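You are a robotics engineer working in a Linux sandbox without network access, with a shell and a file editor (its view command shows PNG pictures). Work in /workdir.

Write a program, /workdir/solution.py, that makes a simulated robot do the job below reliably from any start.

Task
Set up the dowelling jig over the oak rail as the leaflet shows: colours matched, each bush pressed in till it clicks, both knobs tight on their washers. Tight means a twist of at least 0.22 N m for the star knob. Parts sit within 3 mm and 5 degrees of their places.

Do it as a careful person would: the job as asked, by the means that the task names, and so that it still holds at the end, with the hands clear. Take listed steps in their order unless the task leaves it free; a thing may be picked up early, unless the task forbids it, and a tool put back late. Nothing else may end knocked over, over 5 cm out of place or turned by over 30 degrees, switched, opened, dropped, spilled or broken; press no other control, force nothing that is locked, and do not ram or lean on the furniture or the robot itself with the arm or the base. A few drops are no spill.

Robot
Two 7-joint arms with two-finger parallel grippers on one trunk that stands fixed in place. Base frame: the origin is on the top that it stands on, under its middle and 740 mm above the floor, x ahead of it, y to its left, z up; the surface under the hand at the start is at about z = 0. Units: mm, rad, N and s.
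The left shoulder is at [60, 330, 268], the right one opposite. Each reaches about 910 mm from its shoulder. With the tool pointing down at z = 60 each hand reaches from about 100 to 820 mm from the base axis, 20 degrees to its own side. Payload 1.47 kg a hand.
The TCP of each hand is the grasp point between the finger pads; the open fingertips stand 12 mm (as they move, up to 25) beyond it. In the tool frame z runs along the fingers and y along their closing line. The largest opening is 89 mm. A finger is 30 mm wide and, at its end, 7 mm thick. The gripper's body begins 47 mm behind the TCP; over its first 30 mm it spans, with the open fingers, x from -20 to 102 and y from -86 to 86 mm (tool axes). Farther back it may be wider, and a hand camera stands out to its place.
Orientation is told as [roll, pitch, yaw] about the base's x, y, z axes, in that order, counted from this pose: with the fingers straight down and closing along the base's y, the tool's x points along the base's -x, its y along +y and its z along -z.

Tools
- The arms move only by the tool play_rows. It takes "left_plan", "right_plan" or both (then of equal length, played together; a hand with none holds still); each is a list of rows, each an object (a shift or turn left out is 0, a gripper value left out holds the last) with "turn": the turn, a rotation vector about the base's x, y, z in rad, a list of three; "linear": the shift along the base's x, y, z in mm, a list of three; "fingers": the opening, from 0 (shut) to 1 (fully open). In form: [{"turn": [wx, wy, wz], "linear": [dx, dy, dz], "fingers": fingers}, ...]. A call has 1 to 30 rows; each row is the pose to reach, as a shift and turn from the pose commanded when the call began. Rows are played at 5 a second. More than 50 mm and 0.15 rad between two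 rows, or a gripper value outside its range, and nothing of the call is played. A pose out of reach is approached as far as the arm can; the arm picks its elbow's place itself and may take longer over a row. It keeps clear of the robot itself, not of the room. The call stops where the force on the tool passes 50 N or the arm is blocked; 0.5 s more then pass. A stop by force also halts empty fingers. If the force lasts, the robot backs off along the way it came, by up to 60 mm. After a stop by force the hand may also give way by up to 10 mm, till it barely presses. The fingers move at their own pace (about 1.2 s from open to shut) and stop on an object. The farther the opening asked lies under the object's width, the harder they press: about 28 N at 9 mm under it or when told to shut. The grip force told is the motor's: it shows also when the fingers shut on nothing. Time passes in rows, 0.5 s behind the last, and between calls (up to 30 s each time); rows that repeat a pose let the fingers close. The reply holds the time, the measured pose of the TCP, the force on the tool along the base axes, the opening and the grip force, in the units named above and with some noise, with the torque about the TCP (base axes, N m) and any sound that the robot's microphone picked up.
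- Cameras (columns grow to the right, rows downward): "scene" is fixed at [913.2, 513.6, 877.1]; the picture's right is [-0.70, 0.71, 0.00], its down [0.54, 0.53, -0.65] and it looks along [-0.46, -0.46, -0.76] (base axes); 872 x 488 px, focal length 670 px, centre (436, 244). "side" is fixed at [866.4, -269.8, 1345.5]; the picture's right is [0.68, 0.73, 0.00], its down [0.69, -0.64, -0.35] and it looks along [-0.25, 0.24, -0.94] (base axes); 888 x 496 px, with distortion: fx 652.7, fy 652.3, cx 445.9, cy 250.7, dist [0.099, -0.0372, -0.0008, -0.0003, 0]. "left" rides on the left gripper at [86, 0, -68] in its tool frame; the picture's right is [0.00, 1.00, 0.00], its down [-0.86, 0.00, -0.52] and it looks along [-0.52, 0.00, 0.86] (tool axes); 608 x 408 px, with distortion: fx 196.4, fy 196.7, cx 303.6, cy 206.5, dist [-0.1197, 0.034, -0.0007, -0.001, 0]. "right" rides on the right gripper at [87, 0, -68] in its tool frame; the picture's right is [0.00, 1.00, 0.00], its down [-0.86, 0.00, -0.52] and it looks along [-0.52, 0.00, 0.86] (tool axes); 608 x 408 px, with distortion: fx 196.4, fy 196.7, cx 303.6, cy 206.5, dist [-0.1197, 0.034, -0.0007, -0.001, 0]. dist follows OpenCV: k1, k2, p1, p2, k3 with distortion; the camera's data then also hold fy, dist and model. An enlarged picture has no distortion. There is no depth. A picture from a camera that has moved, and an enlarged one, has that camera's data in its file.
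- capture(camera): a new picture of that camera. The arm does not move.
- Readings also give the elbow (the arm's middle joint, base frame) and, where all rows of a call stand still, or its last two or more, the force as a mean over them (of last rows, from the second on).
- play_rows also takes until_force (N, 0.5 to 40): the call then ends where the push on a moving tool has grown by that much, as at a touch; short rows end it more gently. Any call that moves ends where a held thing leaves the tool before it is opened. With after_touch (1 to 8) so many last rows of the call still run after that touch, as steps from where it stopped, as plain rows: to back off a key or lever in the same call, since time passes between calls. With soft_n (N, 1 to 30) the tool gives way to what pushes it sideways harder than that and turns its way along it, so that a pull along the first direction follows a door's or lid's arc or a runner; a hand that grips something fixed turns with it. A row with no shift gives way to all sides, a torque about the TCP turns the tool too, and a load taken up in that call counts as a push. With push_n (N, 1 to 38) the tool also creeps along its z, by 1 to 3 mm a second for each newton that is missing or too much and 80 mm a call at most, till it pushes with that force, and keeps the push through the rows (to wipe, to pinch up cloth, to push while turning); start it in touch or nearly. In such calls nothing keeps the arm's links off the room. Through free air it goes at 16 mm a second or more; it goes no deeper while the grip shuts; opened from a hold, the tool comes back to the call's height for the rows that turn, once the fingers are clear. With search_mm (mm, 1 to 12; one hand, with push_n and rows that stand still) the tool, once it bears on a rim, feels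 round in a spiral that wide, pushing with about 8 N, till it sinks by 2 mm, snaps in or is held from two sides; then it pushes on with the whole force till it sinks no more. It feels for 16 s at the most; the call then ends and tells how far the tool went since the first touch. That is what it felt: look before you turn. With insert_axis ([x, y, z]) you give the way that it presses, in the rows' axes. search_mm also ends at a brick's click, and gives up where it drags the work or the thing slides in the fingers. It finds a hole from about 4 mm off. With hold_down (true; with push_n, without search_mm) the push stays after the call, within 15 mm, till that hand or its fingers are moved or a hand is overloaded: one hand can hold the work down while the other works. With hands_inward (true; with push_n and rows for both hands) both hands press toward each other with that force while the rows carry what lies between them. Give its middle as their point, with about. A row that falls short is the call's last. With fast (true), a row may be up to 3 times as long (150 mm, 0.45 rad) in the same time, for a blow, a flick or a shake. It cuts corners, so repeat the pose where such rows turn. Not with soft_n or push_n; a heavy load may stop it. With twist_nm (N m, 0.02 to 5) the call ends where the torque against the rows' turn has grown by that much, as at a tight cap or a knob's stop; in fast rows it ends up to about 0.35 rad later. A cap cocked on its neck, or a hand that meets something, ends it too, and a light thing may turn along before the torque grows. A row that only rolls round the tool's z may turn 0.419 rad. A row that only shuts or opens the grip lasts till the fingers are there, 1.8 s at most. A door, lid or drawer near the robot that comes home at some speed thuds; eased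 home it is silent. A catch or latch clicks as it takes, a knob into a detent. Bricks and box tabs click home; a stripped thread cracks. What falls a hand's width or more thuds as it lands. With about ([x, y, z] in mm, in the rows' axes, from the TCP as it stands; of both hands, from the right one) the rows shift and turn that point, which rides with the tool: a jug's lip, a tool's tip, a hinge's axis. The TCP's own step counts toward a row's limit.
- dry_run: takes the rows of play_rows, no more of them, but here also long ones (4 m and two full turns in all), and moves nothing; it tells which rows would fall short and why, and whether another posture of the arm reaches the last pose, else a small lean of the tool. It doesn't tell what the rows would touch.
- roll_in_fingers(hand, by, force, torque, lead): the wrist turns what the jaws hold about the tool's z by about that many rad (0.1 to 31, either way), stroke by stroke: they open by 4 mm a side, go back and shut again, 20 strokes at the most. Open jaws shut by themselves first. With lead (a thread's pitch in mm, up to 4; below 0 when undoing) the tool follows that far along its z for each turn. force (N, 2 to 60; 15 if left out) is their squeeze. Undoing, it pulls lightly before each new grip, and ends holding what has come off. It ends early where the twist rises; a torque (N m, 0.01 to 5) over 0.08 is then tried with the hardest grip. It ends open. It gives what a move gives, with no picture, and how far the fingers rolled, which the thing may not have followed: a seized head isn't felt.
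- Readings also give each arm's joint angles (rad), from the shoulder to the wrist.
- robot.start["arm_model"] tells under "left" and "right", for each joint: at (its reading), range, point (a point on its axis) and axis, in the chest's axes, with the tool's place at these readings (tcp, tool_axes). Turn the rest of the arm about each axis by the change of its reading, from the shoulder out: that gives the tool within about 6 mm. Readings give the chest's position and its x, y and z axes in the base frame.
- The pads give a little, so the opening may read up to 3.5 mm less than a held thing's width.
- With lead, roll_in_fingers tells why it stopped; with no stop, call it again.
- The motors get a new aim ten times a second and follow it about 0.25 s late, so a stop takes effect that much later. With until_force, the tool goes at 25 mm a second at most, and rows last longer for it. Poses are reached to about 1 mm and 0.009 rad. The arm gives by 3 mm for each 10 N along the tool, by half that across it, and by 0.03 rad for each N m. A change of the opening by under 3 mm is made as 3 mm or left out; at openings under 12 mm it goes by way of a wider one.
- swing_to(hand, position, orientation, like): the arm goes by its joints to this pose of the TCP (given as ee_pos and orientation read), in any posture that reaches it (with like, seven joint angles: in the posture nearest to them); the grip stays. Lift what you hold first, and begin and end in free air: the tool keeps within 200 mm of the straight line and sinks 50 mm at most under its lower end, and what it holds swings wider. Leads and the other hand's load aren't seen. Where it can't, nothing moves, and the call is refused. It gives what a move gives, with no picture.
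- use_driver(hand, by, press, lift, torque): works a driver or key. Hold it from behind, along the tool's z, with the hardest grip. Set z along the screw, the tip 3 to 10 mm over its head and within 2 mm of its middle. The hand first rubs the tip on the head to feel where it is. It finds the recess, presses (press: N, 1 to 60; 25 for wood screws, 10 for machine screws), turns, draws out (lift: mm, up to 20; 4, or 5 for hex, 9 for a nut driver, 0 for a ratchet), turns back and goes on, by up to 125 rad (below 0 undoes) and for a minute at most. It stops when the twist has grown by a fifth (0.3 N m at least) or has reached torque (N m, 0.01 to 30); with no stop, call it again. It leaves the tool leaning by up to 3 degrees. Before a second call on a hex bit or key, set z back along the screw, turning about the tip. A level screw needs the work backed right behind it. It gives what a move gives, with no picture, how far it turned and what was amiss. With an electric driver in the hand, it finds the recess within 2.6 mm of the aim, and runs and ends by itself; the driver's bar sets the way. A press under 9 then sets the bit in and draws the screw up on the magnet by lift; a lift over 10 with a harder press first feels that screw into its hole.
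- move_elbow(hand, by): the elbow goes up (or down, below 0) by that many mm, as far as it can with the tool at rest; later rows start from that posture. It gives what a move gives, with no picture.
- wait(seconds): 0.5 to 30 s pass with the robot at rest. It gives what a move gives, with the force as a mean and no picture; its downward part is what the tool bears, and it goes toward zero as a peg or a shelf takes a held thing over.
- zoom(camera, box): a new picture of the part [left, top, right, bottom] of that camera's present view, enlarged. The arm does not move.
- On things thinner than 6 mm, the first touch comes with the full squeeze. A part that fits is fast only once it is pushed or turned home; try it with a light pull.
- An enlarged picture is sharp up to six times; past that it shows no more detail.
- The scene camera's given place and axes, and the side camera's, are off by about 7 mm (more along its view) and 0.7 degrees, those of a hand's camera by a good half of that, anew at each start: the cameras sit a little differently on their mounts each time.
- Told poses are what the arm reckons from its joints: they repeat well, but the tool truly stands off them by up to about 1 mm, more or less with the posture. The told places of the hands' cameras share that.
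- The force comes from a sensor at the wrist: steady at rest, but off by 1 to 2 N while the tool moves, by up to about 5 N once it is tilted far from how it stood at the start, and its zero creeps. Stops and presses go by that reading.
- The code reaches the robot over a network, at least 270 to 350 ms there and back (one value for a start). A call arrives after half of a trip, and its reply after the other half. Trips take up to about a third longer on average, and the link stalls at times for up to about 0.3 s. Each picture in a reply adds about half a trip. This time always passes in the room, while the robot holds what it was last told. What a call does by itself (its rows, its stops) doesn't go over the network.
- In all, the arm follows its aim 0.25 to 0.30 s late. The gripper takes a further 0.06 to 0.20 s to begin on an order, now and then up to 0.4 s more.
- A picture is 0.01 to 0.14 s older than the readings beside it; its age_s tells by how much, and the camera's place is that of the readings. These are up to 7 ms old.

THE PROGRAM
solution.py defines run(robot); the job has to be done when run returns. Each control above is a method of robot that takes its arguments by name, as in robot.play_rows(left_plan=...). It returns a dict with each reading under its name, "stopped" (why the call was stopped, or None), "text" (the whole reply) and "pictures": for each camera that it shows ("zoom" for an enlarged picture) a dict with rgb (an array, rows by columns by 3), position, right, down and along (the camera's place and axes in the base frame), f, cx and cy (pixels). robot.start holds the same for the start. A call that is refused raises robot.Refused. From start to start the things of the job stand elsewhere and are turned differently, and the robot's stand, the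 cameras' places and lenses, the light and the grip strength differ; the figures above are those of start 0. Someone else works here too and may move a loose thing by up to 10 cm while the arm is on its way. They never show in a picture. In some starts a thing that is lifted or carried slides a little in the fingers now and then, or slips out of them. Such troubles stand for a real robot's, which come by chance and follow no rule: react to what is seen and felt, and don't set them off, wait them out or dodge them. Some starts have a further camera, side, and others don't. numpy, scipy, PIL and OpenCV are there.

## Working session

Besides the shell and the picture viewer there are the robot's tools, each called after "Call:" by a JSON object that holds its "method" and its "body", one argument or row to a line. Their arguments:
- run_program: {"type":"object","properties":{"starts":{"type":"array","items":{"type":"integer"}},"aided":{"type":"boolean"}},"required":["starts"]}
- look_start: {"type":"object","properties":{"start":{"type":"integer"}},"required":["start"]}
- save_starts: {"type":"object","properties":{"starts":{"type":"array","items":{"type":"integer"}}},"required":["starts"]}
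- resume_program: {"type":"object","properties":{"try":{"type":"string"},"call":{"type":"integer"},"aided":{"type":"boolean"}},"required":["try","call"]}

Start 0 reads:
time_s: 0.0
left_ee_pos: [362.1, 148.9, 331.0]
left_orientation: [0.0, 0.0, 0.0]
left_force: [0.0, 0.0, 0.0]
left_wrist_torque: [0.0, 0.0, 0.0]
left_opening: 88.7
left_grasp_force: 0.1
left_joint angles: [0.974, -0.463, -0.34, 2.159, -0.15, 1.422, -2.452]
left_elbow: [26.1, 410.9, 551.9]
right_ee_pos: [419.0, -198.7, 309.9]
right_orientation: [0.0, -0.002, 0.0]
right_force: [0.0, 0.0, 0.0]
right_wrist_torque: [0.0, 0.0, 0.0]
right_opening: 88.7
right_grasp_force: 0.1
right_joint angles: [1.415, -0.548, -0.834, 2.121, -0.401, 1.422, -2.419]
right_elbow: [79.9, -457.1, 537.1]
chest position: [0.0, 0.1, 267.9]
chest axes: [[1.0, 0.0004, 0.0], [-0.0004, 1.0, 0.0], [0.0, 0.0, 1.0]]
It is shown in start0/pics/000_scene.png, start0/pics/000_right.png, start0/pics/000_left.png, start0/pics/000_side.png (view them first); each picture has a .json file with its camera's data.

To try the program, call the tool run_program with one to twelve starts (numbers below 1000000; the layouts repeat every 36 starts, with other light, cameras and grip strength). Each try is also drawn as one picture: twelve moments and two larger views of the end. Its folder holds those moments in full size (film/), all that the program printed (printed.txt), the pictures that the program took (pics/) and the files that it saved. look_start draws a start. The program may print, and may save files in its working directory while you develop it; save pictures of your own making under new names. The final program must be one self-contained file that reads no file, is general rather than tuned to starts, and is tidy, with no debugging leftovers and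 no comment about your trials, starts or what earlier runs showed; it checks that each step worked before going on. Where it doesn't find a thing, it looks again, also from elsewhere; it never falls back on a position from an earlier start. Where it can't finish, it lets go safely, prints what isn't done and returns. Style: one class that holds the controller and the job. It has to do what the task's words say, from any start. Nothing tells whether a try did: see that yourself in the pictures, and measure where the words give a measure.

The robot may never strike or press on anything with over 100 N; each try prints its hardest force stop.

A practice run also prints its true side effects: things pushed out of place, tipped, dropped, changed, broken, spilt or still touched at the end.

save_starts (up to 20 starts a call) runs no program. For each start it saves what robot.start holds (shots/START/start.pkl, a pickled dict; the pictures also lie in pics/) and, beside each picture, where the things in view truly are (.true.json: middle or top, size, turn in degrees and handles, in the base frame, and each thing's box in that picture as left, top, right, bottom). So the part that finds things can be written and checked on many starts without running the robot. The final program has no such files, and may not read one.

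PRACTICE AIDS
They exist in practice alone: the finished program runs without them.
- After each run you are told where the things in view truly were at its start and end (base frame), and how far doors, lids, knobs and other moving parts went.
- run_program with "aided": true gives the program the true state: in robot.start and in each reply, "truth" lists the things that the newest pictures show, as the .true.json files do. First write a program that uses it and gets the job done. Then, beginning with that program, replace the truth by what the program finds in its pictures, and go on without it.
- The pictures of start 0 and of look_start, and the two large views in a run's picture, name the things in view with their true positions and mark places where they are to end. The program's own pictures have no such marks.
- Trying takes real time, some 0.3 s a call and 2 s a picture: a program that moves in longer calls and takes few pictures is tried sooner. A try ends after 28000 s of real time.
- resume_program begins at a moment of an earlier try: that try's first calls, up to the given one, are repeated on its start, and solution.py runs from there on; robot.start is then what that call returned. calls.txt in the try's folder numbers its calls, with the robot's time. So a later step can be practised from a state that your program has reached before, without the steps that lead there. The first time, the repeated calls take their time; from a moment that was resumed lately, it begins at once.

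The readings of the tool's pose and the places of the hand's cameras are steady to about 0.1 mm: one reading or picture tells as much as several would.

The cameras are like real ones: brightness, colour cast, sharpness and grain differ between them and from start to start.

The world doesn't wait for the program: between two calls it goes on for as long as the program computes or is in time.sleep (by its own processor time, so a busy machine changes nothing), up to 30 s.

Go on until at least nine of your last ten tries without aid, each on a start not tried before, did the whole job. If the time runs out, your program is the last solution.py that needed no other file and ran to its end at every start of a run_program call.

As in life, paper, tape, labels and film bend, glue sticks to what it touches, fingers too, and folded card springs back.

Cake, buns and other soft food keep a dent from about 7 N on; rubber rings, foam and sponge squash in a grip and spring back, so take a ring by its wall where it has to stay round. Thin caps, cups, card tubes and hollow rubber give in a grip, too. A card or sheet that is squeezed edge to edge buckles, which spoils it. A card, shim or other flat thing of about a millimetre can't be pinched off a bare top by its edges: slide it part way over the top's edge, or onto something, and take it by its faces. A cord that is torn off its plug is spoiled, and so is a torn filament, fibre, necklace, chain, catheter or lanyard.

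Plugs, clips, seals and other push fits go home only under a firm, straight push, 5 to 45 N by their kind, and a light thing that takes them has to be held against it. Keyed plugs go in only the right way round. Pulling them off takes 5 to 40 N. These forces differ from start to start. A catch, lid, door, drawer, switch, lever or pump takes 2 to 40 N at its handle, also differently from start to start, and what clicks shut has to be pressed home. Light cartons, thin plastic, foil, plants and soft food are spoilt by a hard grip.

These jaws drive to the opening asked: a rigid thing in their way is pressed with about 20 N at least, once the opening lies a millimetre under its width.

```bash
cd /workdir; ls -laR . | head -60; cat start0/pics/*.json; nproc; free -g
```

```text
.:
total 16
drwxr-xr-x  4 agent agent 4096 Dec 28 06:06 .
drwxr-xr-x 22 root  root  4096 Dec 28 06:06 ..
drwxr-xr-x  2 agent agent 4096 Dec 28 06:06 pics
drwxr-xr-x  3 agent agent 4096 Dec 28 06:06 start0

./pics:
total 8
drwxr-xr-x 2 agent agent 4096 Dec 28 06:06 .
drwxr-xr-x 4 agent agent 4096 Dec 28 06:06 ..

./start0:
total 12
drwxr-xr-x 3 agent agent 4096 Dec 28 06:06 .
drwxr-xr-x 4 agent agent 4096 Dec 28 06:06 ..
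drwxr-xr-x 2 agent agent 4096 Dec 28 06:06 pics

./start0/pics:
total 2072
drwxr-xr-x 2 agent agent   4096 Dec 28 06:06 .
drwxr-xr-x 3 agent agent   4096 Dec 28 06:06 ..
-rw-r--r-- 1 agent agent    267 Jan  1  1970 000_left.json
-rw-r--r-- 1 agent agent 358242 Jan  1  1970 000_left.png
-rw-r--r-- 1 agent agent    272 Jan  1  1970 000_right.json
-rw-r--r-- 1 agent agent 363983 Jan  1  1970 000_right.png
-rw-r--r-- 1 agent agent    194 Jan  1  1970 000_scene.json
-rw-r--r-- 1 agent agent 694245 Jan  1  1970 000_scene.png
-rw-r--r-- 1 agent agent    273 Jan  1  1970 000_side.json
-rw-r--r-- 1 agent agent 673596 Jan  1  1970 000_side.png
{"position": [275.6, 148.6, 398.7], "right": [-0.002, 1.0, -0.0006], "down": [0.8559, 0.002, 0.517], "along": [0.517, 0.0005, -0.8559], "f": 196.4, "cx": 303.6, "cy": 206.5, "fy": 196.7, "dist": [-0.1197, 0.034, -0.0007, -0.001, 0], "model": "radial", "age_s": 0.123}{"position": [332.3, -197.8, 376.5], "right": [-0.0017, 1.0, -0.0002], "down": [0.8551, 0.0016, 0.5184], "along": [0.5184, 0.0007, -0.8551], "f": 196.4, "cx": 303.6, "cy": 206.5, "fy": 196.7, "dist": [-0.1197, 0.034, -0.0007, -0.001, 0], "model": "radial", "age_s": 0.096}{"position": [913.2, 513.6, 877.1], "right": [-0.7023, 0.7119, 0.0], "down": [0.5403, 0.533, -0.6512], "along": [-0.4636, -0.4573, -0.7589], "f": 670.4, "cx": 436.0, "cy": 244.0, "age_s": 0.107}{"position": [866.4, -269.8, 1345.5], "right": [0.6823, 0.731, 0.0], "down": [0.6859, -0.6402, -0.3458], "along": [-0.2528, 0.236, -0.9383], "f": 652.7, "cx": 445.9, "cy": 250.7, "fy": 652.3, "dist": [0.099, -0.0372, -0.0008, -0.0003, 0], "model": "radial", "age_s": 0.119}2
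               total        used        free      shared  buff/cache   available
Mem:               3           0           3           0           0           3
Swap:              0           0           0
```

View /workdir/start0/pics/000_scene.png

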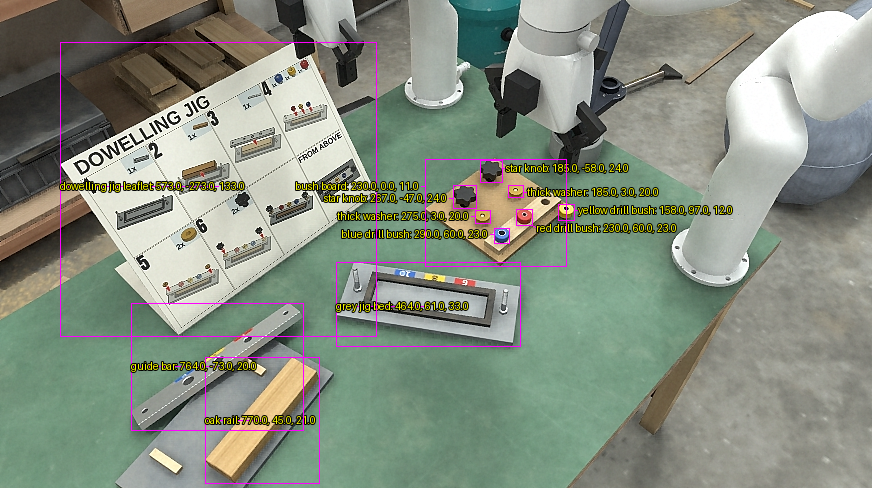

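View /workdir/start0/pics/000_side.png

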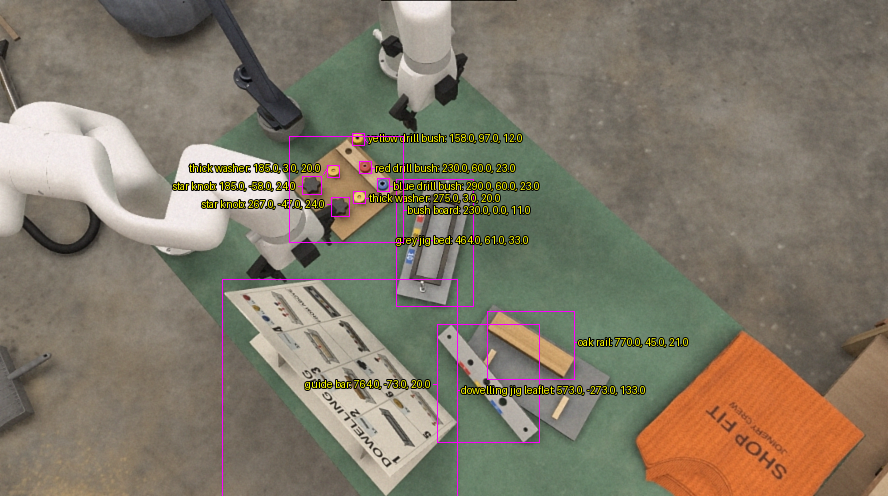

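View /workdir/start0/pics/000_left.png

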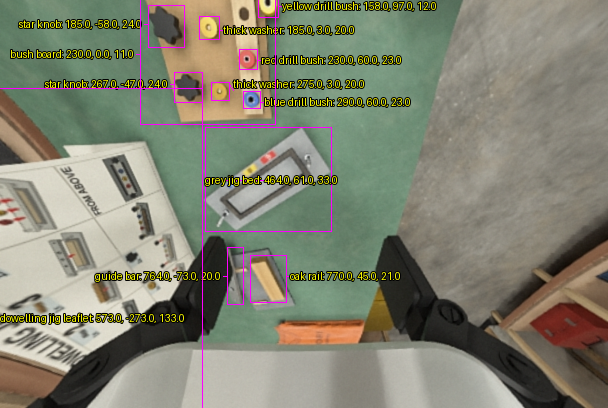

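View /workdir/start0/pics/000_right.png

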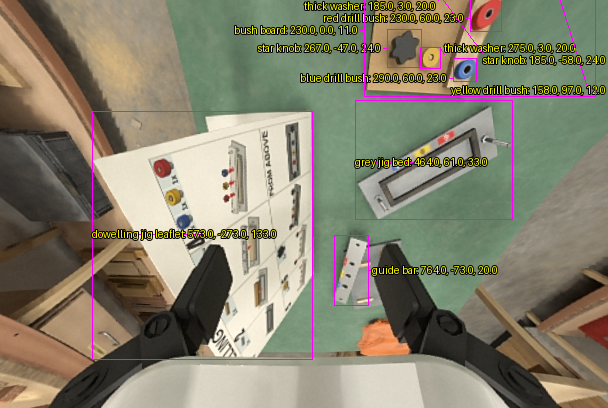

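Call:
{"method": "save_starts", "body": {
  "starts": [0,1,2,3,4,5,6,7,8,9,10,11,12,13,14,15,16,17,18,19]
}}

```text
shots/0: start.pkl, pics/000_scene.true.json, pics/000_right.true.json, pics/000_left.true.json, pics/000_side.true.json
shots/1: start.pkl, pics/000_scene.true.json, pics/000_right.true.json, pics/000_left.true.json, pics/000_side.true.json
shots/2: start.pkl, pics/000_scene.true.json, pics/000_right.true.json, pics/000_left.true.json, pics/000_side.true.json
shots/3: start.pkl, pics/000_scene.true.json, pics/000_right.true.json, pics/000_left.true.json, pics/000_side.true.json
shots/4: start.pkl, pics/000_scene.true.json, pics/000_right.true.json, pics/000_left.true.json, pics/000_side.true.json
start 5: the simulator could not run this start; take another
shots/6: start.pkl, pics/000_scene.true.json, pics/000_right.true.json, pics/000_left.true.json, pics/000_side.true.json
shots/7: start.pkl, pics/000_scene.true.json, pics/000_right.true.json, pics/000_left.true.json, pics/000_side.true.json
shots/8: start.pkl, pics/000_scene.true.json, pics/000_right.true.json, pics/000_left.true.json, pics/000_side.true.json
shots/9: start.pkl, pics/000_scene.true.json, pics/000_right.true.json, pics/000_left.true.json, pics/000_side.true.json
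shots/10: start.pkl, pics/000_scene.true.json, pics/000_right.true.json, pics/000_left.true.json, pics/000_side.true.json
shots/11: start.pkl, pics/000_scene.true.json, pics/000_right.true.json, pics/000_left.true.json, pics/000_side.true.json
shots/12: start.pkl, pics/000_scene.true.json, pics/000_right.true.json, pics/000_left.true.json, pics/000_side.true.json
shots/13: start.pkl, pics/000_scene.true.json, pics/000_right.true.json, pics/000_left.true.json, pics/000_side.true.json
shots/14: start.pkl, pics/000_scene.true.json, pics/000_right.true.json, pics/000_left.true.json, pics/000_side.true.json
shots/15: start.pkl, pics/000_scene.true.json, pics/000_right.true.json, pics/000_left.true.json, pics/000_side.true.json
shots/16: start.pkl, pics/000_scene.true.json, pics/000_right.true.json, pics/000_left.true.json, pics/000_side.true.json
shots/17: start.pkl, pics/000_scene.true.json, pics/000_right.true.json, pics/000_left.true.json, pics/000_side.true.json
shots/18: start.pkl, pics/000_scene.true.json, pics/000_right.true.json, pics/000_left.true.json, pics/000_side.true.json
shots/19: start.pkl, pics/000_scene.true.json, pics/000_right.true.json, pics/000_left.true.json, pics/000_side.true.json
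```

```bash
cd /workdir; cat > solution.py <<'EOF'
import numpy as np
def run(robot):
    print(robot.start.keys())
    print(robot.start['text'])
    print(robot.start.get('truth'))
    print(robot.start['arm_model'])
    print([m for m in dir(robot) if not m.startswith('_')])
    for box in ([60,40,380,340],[60,100,220,240],[170,60,330,200],[110,200,270,340],[230,120,390,260],[420,150,590,270],[330,250,530,350],[110,300,340,488]):
        r = robot.zoom(camera='scene', box=box)
        print(r['text'])
        print({k:(v if k!='rgb' else v.shape) for k,v in r['pictures']['zoom'].items()})
EOF
```

```text
(no output)
```

Call:
{"method": "run_program", "body": {
  "starts": [0],
  "aided": true
}}

```text
start 0: the program ran to its end; ended at 4 s after 8 calls; force stops 0; side effects: none; picture: runs/002_start0/film.png
truly, at the start (base frame, mm): grey jig bed middle [464.0, 61.0, 33.0], turned -56.0 degrees; oak rail middle [770.0, 45.0, 21.0], turned -166.0 degrees; guide bar middle [764.0, -73.0, 20.0], turned -3.0 degrees; thick washer middle [275.0, 3.0, 20.0], turned -180.0 degrees; thick washer middle [185.0, 3.0, 20.0], turned -180.0 degrees; red drill bush middle [230.0, 60.0, 23.0], turned -180.0 degrees; yellow drill bush middle [158.0, 97.0, 12.0], turned 77.0 degrees; blue drill bush middle [290.0, 60.0, 23.0], turned -180.0 degrees; star knob middle [267.0, -47.0, 24.0], turned -3.0 degrees; star knob middle [185.0, -58.0, 24.0], turned -180.0 degrees; dowelling jig leaflet middle [573.0, -273.0, 133.0], turned -178.0 degrees; bush board middle [230.0, 0.0, 11.0], turned -180.0 degrees
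truly, at the end (base frame, mm): grey jig bed middle [464.0, 61.0, 33.0], turned -56.0 degrees; oak rail middle [770.0, 45.0, 21.0], turned -166.0 degrees; guide bar middle [764.0, -73.0, 20.0], turned -3.0 degrees; thick washer middle [275.0, 3.0, 20.0], turned -180.0 degrees; thick washer middle [185.0, 3.0, 20.0], turned -180.0 degrees; red drill bush middle [230.0, 60.0, 23.0], turned -180.0 degrees; yellow drill bush middle [158.0, 97.0, 12.0], turned 77.0 degrees; blue drill bush middle [290.0, 60.0, 23.0], turned -180.0 degrees; star knob middle [267.0, -47.0, 24.0], turned -3.0 degrees; star knob middle [185.0, -58.0, 24.0], turned -180.0 degrees; dowelling jig leaflet middle [573.0, -273.0, 133.0], turned -178.0 degrees; bush board middle [230.0, 0.0, 11.0], turned -180.0 degrees
[-1.0, 0.0002, -0.0014], [0.0002, 1.0, -0.0002], [0.0014, -0.0002, -1.0]]}}
['Refused', 'start']
1.63 times; it has an f, cx and cy of its own
{'position': array([913.2, 513.6, 877.1]), 'right': array([-0.7023,  0.7119,  0.    ]), 'down': array([ 0.5403,  0.533 , -0.6512]), 'along': array([-0.4636, -0.4573, -0.7589]), 'f': 1090.5, 'cx': 709.2, 'cy': 331.8, 'age_s': 0.104, 'rgb': (488, 872, 3)}
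3.49 times; it has an f, cx and cy of its own
{'position': array([913.2, 513.6, 877.1]), 'right': array([-0.7023,  0.7119,  0.    ]), 'down': array([ 0.5403,  0.533 , -0.6512]), 'along': array([-0.4636, -0.4573, -0.7589]), 'f': 2336.8, 'cx': 1467.8, 'cy': 501.9, 'age_s': 0.102, 'rgb': (488, 872, 3)}
3.49 times; it has an f, cx and cy of its own
{'position': array([913.2, 513.6, 877.1]), 'right': array([-0.7023,  0.7119,  0.    ]), 'down': array([ 0.5403,  0.533 , -0.6512]), 'along': array([-0.4636, -0.4573, -0.7589]), 'f': 2336.8, 'cx': 1084.3, 'cy': 641.4, 'age_s': 0.123, 'rgb': (488, 872, 3)}
3.49 times; it has an f, cx and cy of its own
{'position': array([913.2, 513.6, 877.1]), 'right': array([-0.7023,  0.7119,  0.    ]), 'down': array([ 0.5403,  0.533 , -0.6512]), 'along': array([-0.4636, -0.4573, -0.7589]), 'f': 2336.8, 'cx': 1293.5, 'cy': 153.4, 'age_s': 0.111, 'rgb': (488, 872, 3)}
3.49 times; it has an f, cx and cy of its own
{'position': array([913.2, 513.6, 877.1]), 'right': array([-0.7023,  0.7119,  0.    ]), 'down': array([ 0.5403,  0.533 , -0.6512]), 'along': array([-0.4636, -0.4573, -0.7589]), 'f': 2336.8, 'cx': 875.2, 'cy': 432.2, 'age_s': 0.119, 'rgb': (488, 872, 3)}
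4.07 times; it has an f, cx and cy of its own
{'position': array([913.2, 513.6, 877.1]), 'right': array([-0.7023,  0.7119,  0.    ]), 'down': array([ 0.5403,  0.533 , -0.6512]), 'along': array([-0.4636, -0.4573, -0.7589]), 'f': 2726.2, 'cx': 155.4, 'cy': 382.3, 'age_s': 0.107, 'rgb': (488, 872, 3)}
4.36 times; it has an f, cx and cy of its own
{'position': array([913.2, 513.6, 877.1]), 'right': array([-0.7023,  0.7119,  0.    ]), 'down': array([ 0.5403,  0.533 , -0.6512]), 'along': array([-0.4636, -0.4573, -0.7589]), 'f': 2922.9, 'cx': 462.2, 'cy': -0.2, 'age_s': 0.104, 'rgb': (488, 872, 3)}
2.60 times; it has an f, cx and cy of its own
{'position': array([913.2, 513.6, 877.1]), 'right': array([-0.7023,  0.7119,  0.    ]), 'down': array([ 0.5403,  0.533 , -0.6512]), 'along': array([-0.4636, -0.4573, -0.7589]), 'f': 1740.1, 'cx': 983.7, 'cy': -145.4, 'age_s': 0.112, 'rgb': (488, 872, 3)}
```

```bash
cd /workdir; ls -R runs | head -50; cat runs/002_start0/printed.txt | head -60; cat shots/0/pics/000_scene.true.json; ls shots/0/pics
```

```text
runs:
002_start0

runs/002_start0:
calls.txt
film
film.png
pics
printed.txt
solution.py

runs/002_start0/film:
00_0s.png
01_0s.png
02_0s.png
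03_0s.png
04_0s.png
05_0s.png
06_4s.png
07_4s.png
08_4s.png
09_4s.png
10_4s.png
11_4s.png

runs/002_start0/pics:
000_left.json
000_left.png
000_right.json
000_right.png
000_scene.json
000_scene.png
000_side.json
000_side.png
001_zoom.json
001_zoom.png
002_zoom.json
002_zoom.png
003_zoom.json
003_zoom.png
004_zoom.json
004_zoom.png
005_zoom.json
005_zoom.png
006_zoom.json
006_zoom.png
007_zoom.json
007_zoom.png
008_zoom.json
008_zoom.png
dict_keys(['stopped', 'text', 'time_s', 'left_ee_pos', 'left_orientation', 'left_force', 'left_wrist_torque', 'left_opening', 'left_grasp_force', 'left_joint angles', 'left_elbow', 'right_ee_pos', 'right_orientation', 'right_force', 'right_wrist_torque', 'right_opening', 'right_grasp_force', 'right_joint angles', 'right_elbow', 'chest position', 'chest axes', 'truth', 'pictures', 'arm_model'])
time_s: 0.0
left_ee_pos: [362.1, 148.9, 331.0]
left_orientation: [0.0, 0.0, 0.0]
left_force: [0.0, 0.0, 0.0]
left_wrist_torque: [0.0, 0.0, 0.0]
left_opening: 88.7
left_grasp_force: 0.1
left_joint angles: [0.974, -0.463, -0.34, 2.159, -0.15, 1.422, -2.452]
left_elbow: [26.1, 410.9, 551.9]
right_ee_pos: [419.0, -198.7, 309.9]
right_orientation: [0.0, -0.002, 0.0]
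right_force: [0.0, 0.0, 0.0]
right_wrist_torque: [0.0, 0.0, 0.0]
right_opening: 88.7
right_grasp_force: 0.1
right_joint angles: [1.415, -0.548, -0.834, 2.121, -0.401, 1.422, -2.419]
right_elbow: [79.9, -457.1, 537.1]
chest position: [0.0, 0.1, 267.9]
chest axes: [[1.0, 0.0004, 0.0], [-0.0004, 1.0, 0.0], [0.0, 0.0, 1.0]]
[{'name': 'grey jig bed', 'centre': [464.0, 61.0, 33.0], 'size': [280.0, 110.0, 66.0], 'yaw': -56.0, 'tilt': 0, 'foot_top_z': [0.0, 66.0]}, {'name': 'oak rail', 'centre': [770.0, 45.0, 21.0], 'size': [180.0, 45.0, 24.0], 'yaw': -166.0, 'tilt': 0, 'foot_top_z': [9.0, 33.0]}, {'name': 'guide bar', 'centre': [764.0, -73.0, 20.0], 'size': [268.0, 40.0, 12.0], 'yaw': -3.0, 'tilt': 23, 'foot_top_z': [0.0, 40.0]}, {'name': 'thick washer', 'centre': [275.0, 3.0, 20.0], 'size': [26.0, 26.0, 6.0], 'yaw': -180.0, 'tilt': 0, 'foot_top_z': [17.0, 23.0]}, {'name': 'thick washer', 'centre': [185.0, 3.0, 20.0], 'size': [26.0, 26.0, 6.0], 'yaw': -180.0, 'tilt': 0, 'foot_top_z': [17.0, 23.0]}, {'name': 'red drill bush', 'centre': [230.0, 60.0, 23.0], 'size': [26.0, 26.0, 23.0], 'yaw': -180.0, 'tilt': 0, 'foot_top_z': [11.0, 34.0]}, {'name': 'yellow drill bush', 'centre': [158.0, 97.0, 12.0], 'size': [26.0, 26.0, 23.0], 'yaw': 77.0, 'tilt': 0, 'foot_top_z': [0.0, 23.0]}, {'name': 'blue drill bush', 'centre': [290.0, 60.0, 23.0], 'size': [26.0, 26.0, 23.0], 'yaw': -180.0, 'tilt': 0, 'foot_top_z': [11.0, 34.0]}, {'name': 'star knob', 'centre': [267.0, -47.0, 24.0], 'size': [42.0, 36.0, 29.0], 'yaw': -3.0, 'tilt': 0, 'foot_top_z': [9.0, 38.0]}, {'name': 'star knob', 'centre': [185.0, -58.0, 24.0], 'size': [42.0, 36.0, 29.0], 'yaw': -180.0, 'tilt': 0, 'foot_top_z': [9.0, 38.0]}, {'name': 'dowelling jig leaflet', 'centre': [573.0, -273.0, 133.0], 'size': [420.0, 193.0, 265.0], 'yaw':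 -178.0, 'tilt': 0, 'foot_top_z': [0.0, 265.0]}, {'name': 'bush board', 'centre': [230.0, 0.0, 11.0], 'size': [190.0, 180.0, 22.0], 'yaw': -180.0, 'tilt': 0, 'foot_top_z': [0.0, 22.0]}]
{'left': {'at': [0.97372, -0.46164, -0.33964, 2.15897, -0.15045, 1.42262, -2.45184], 'range': [[-3.05433, 3.05433], [-2.02458, 2.05949], [-3.05433, 3.05433], [-0.05236, 3.15905], [-3.05433, 3.05433], [-1.65806, 3.10669], [-3.05433, 3.05433]], 'point': [[60.0, 330.0, 0.0], [60.0, 330.0, 0.0], [-13.4, 437.9, 262.4], [26.0, 411.1, 284.4], [303.4, 197.4, 309.8], [303.4, 197.4, 309.8], [362.1, 149.0, 212.8]], 'axis': [[0.0, 0.0, -1.0], [0.827, 0.5622, 0.0], [0.2505, -0.3684, -0.8953], [0.6121, 0.7768, -0.1484], [-0.763, 0.6294, 0.1473], [0.6363, 0.7715, -0.0002], [-0.0001, 0.0004, 1.0]], 'slides': [False, False, False, False, False, False, False], 'tcp': [362.1, 148.9, 63.0], 'tool_axes': [[-1.0, -0.0001, -0.0001], [-0.0001, 1.0, -0.0004], [0.0001, -0.0004, -1.0]]}, 'right': {'at': [1.41494, -0.54786, -0.83427, 2.12058, -0.40195, 1.42175, -2.4192], 'range': [[-3.05433, 3.05433], [-2.02458, 2.05949], [-3.05433, 3.05433], [-0.05236, 3.15905], [-3.05433, 3.05433], [-1.65806, 3.10669], [-3.05433, 3.05433]], 'point': [[60.0, -330.0, 0.0], [60.0, -330.0, 0.0], [36.3, -480.8, 250.1], [79.4, -457.1, 268.5], [361.5, -248.9, 288.5], [361.5, -248.9, 288.5], [418.7, -198.7, 191.6]], 'axis': [[0.0, 0.0, 1.0], [-0.9879, 0.1553, 0.0], [-0.0809, -0.5146, 0.8536], [-0.5653, 0.729, 0.3859], [0.7422, 0.6537, -0.1476], [-0.661, 0.7504, -0.0011], [0.0014, -0.0002, -1.0]], 'slides': [False, False, False, False, False, False, False], 'tcp': [418.9, -198.7, 41.8], 'tool_axes': [[-1.0, 0.0002, -0.0014], [0.0002, 1.0, -0.0002], [0.0014, -0.0002, -1.0]]}}
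['Refused', 'start']
1.63 times; it has an f, cx and cy of its own
{'position': array([913.2, 513.6, 877.1]), 'right': array([-0.7023,  0.7119,  0.    ]), 'down': array([ 0.5403,  0.533 , -0.6512]), 'along': array([-0.4636, -0.4573, -0.7589]), 'f': 1090.5, 'cx': 709.2, 'cy': 331.8, 'age_s': 0.104, 'rgb': (488, 872, 3)}
3.49 times; it has an f, cx and cy of its own
{'position': array([913.2, 513.6, 877.1]), 'right': array([-0.7023,  0.7119,  0.    ]), 'down': array([ 0.5403,  0.533 , -0.6512]), 'along': array([-0.4636, -0.4573, -0.7589]), 'f': 2336.8, 'cx': 1467.8, 'cy': 501.9, 'age_s': 0.102, 'rgb': (488, 872, 3)}
3.49 times; it has an f, cx and cy of its own
{'position': array([913.2, 513.6, 877.1]), 'right': array([-0.7023,  0.7119,  0.    ]), 'down': array([ 0.5403,  0.533 , -0.6512]), 'along': array([-0.4636, -0.4573, -0.7589]), 'f': 2336.8, 'cx': 1084.3, 'cy': 641.4, 'age_s': 0.123, 'rgb': (488, 872, 3)}
3.49 times; it has an f, cx and cy of its own
{'position': array([913.2, 513.6, 877.1]), 'right': array([-0.7023,  0.7119,  0.    ]), 'down': array([ 0.5403,  0.533 , -0.6512]), 'along': array([-0.4636, -0.4573, -0.7589]), 'f': 2336.8, 'cx': 1293.5, 'cy': 153.4, 'age_s': 0.111, 'rgb': (488, 872, 3)}
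3.49 times; it has an f, cx and cy of its own
{'position': array([913.2, 513.6, 877.1]), 'right': array([-0.7023,  0.7119,  0.    ]), 'down': array([ 0.5403,  0.533 , -0.6512]), 'along': array([-0.4636, -0.4573, -0.7589]), 'f': 2336.8, 'cx': 875.2, 'cy': 432.2, 'age_s': 0.119, 'rgb': (488, 872, 3)}
4.07 times; it has an f, cx and cy of its own
{'position': array([913.2, 513.6, 877.1]), 'right': array([-0.7023,  0.7119,  0.    ]), 'down': array([ 0.5403,  0.533 , -0.6512]), 'along': array([-0.4636, -0.4573, -0.7589]), 'f': 2726.2, 'cx': 155.4, 'cy': 382.3, 'age_s': 0.107, 'rgb': (488, 872, 3)}
4.36 times; it has an f, cx and cy of its own
{'position': array([913.2, 513.6, 877.1]), 'right': array([-0.7023,  0.7119,  0.    ]), 'down': array([ 0.5403,  0.533 , -0.6512]), 'along': array([-0.4636, -0.4573, -0.7589]), 'f': 2922.9, 'cx': 462.2, 'cy': -0.2, 'age_s': 0.104, 'rgb': (488, 872, 3)}
2.60 times; it has an f, cx and cy of its own
{'position': array([913.2, 513.6, 877.1]), 'right': array([-0.7023,  0.7119,  0.    ]), 'down': array([ 0.5403,  0.533 , -0.6512]), 'along': array([-0.4636, -0.4573, -0.7589]), 'f': 1740.1, 'cx': 983.7, 'cy': -145.4, 'age_s': 0.112, 'rgb': (488, 872, 3)}
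{"time_s": 0.0, "things": [{"name": "grey jig bed", "centre": [464.0, 61.0, 33.0], "size": [280.0, 110.0, 66.0], "yaw": -56.0, "tilt": 0, "foot_top_z": [0.0, 66.0], "box": [336, 262, 520, 346]}, {"name": "oak rail", "centre": [770.0, 45.0, 21.0], "size": [180.0, 45.0, 24.0], "yaw": -166.0, "tilt": 0, "foot_top_z": [9.0, 33.0], "box": [205, 357, 319, 483]}, {"name": "guide bar", "centre": [764.0, -73.0, 20.0], "size": [268.0, 40.0, 12.0], "yaw": -3.0, "tilt": 23, "foot_top_z": [0.0, 40.0], "box": [131, 303, 303, 430]}, {"name": "thick washer", "centre": [275.0, 3.0, 20.0], "size": [26.0, 26.0, 6.0], "yaw": -180.0, "tilt": 0, "foot_top_z": [17.0, 23.0], "box": [475, 210, 490, 223]}, {"name": "thick washer", "centre": [185.0, 3.0, 20.0], "size": [26.0, 26.0, 6.0], "yaw": -180.0, "tilt": 0, "foot_top_z": [17.0, 23.0], "box": [508, 185, 523, 197]}, {"name": "red drill bush", "centre": [230.0, 60.0, 23.0], "size": [26.0, 26.0, 23.0], "yaw": -180.0, "tilt": 0, "foot_top_z": [11.0, 34.0], "box": [516, 209, 532, 225]}, {"name": "yellow drill bush", "centre": [158.0, 97.0, 12.0], "size": [26.0, 26.0, 23.0], "yaw": 77.0, "tilt": 0, "foot_top_z": [0.0, 23.0], "box": [558, 204, 574, 220]}, {"name": "blue drill bush", "centre": [290.0, 60.0, 23.0], "size": [26.0, 26.0, 23.0], "yaw": -180.0, "tilt": 0, "foot_top_z": [11.0, 34.0], "box": [494, 228, 509, 243]}, {"name": "star knob", "centre": [267.0, -47.0, 24.0], "size": [42.0, 36.0, 29.0], "yaw": -3.0, "tilt": 0, "foot_top_z": [9.0, 38.0], "box": [453, 185, 476, 208]}, {"name": "star knob", "centre": [185.0, -58.0, 24.0], "size": [42.0, 36.0, 29.0], "yaw": -180.0, "tilt": 0, "foot_top_z": [9.0, 38.0], "box": [480, 160, 502, 182]}, {"name": "dowelling jig leaflet", "centre": [573.0, -273.0, 133.0], "size": [420.0, 193.0, 265.0], "yaw":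 -178.0, "tilt": 0, "foot_top_z": [0.0, 265.0], "box": [60, 42, 376, 336]}, {"name": "bush board", "centre": [230.0, 0.0, 11.0], "size": [190.0, 180.0, 22.0], "yaw": -180.0, "tilt": 0, "foot_top_z": [0.0, 22.0], "box": [425, 159, 566, 266]}]}000_left.json
000_left.png
000_left.true.json
000_right.json
000_right.png
000_right.true.json
000_scene.json
000_scene.png
000_scene.true.json
000_side.json
000_side.png
000_side.true.json
```

Call:
{"method": "save_starts", "body": {
  "starts": [20,21,22,23,24,25]
}}

```text
shots/20: start.pkl, pics/000_scene.true.json, pics/000_right.true.json, pics/000_left.true.json, pics/000_side.true.json
shots/21: start.pkl, pics/000_scene.true.json, pics/000_right.true.json, pics/000_left.true.json, pics/000_side.true.json
shots/22: start.pkl, pics/000_scene.true.json, pics/000_right.true.json, pics/000_left.true.json, pics/000_side.true.json
shots/23: start.pkl, pics/000_scene.true.json, pics/000_right.true.json, pics/000_left.true.json, pics/000_side.true.json
shots/24: start.pkl, pics/000_scene.true.json, pics/000_right.true.json, pics/000_left.true.json, pics/000_side.true.json
shots/25: start.pkl, pics/000_scene.true.json, pics/000_right.true.json, pics/000_left.true.json, pics/000_side.true.json
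```

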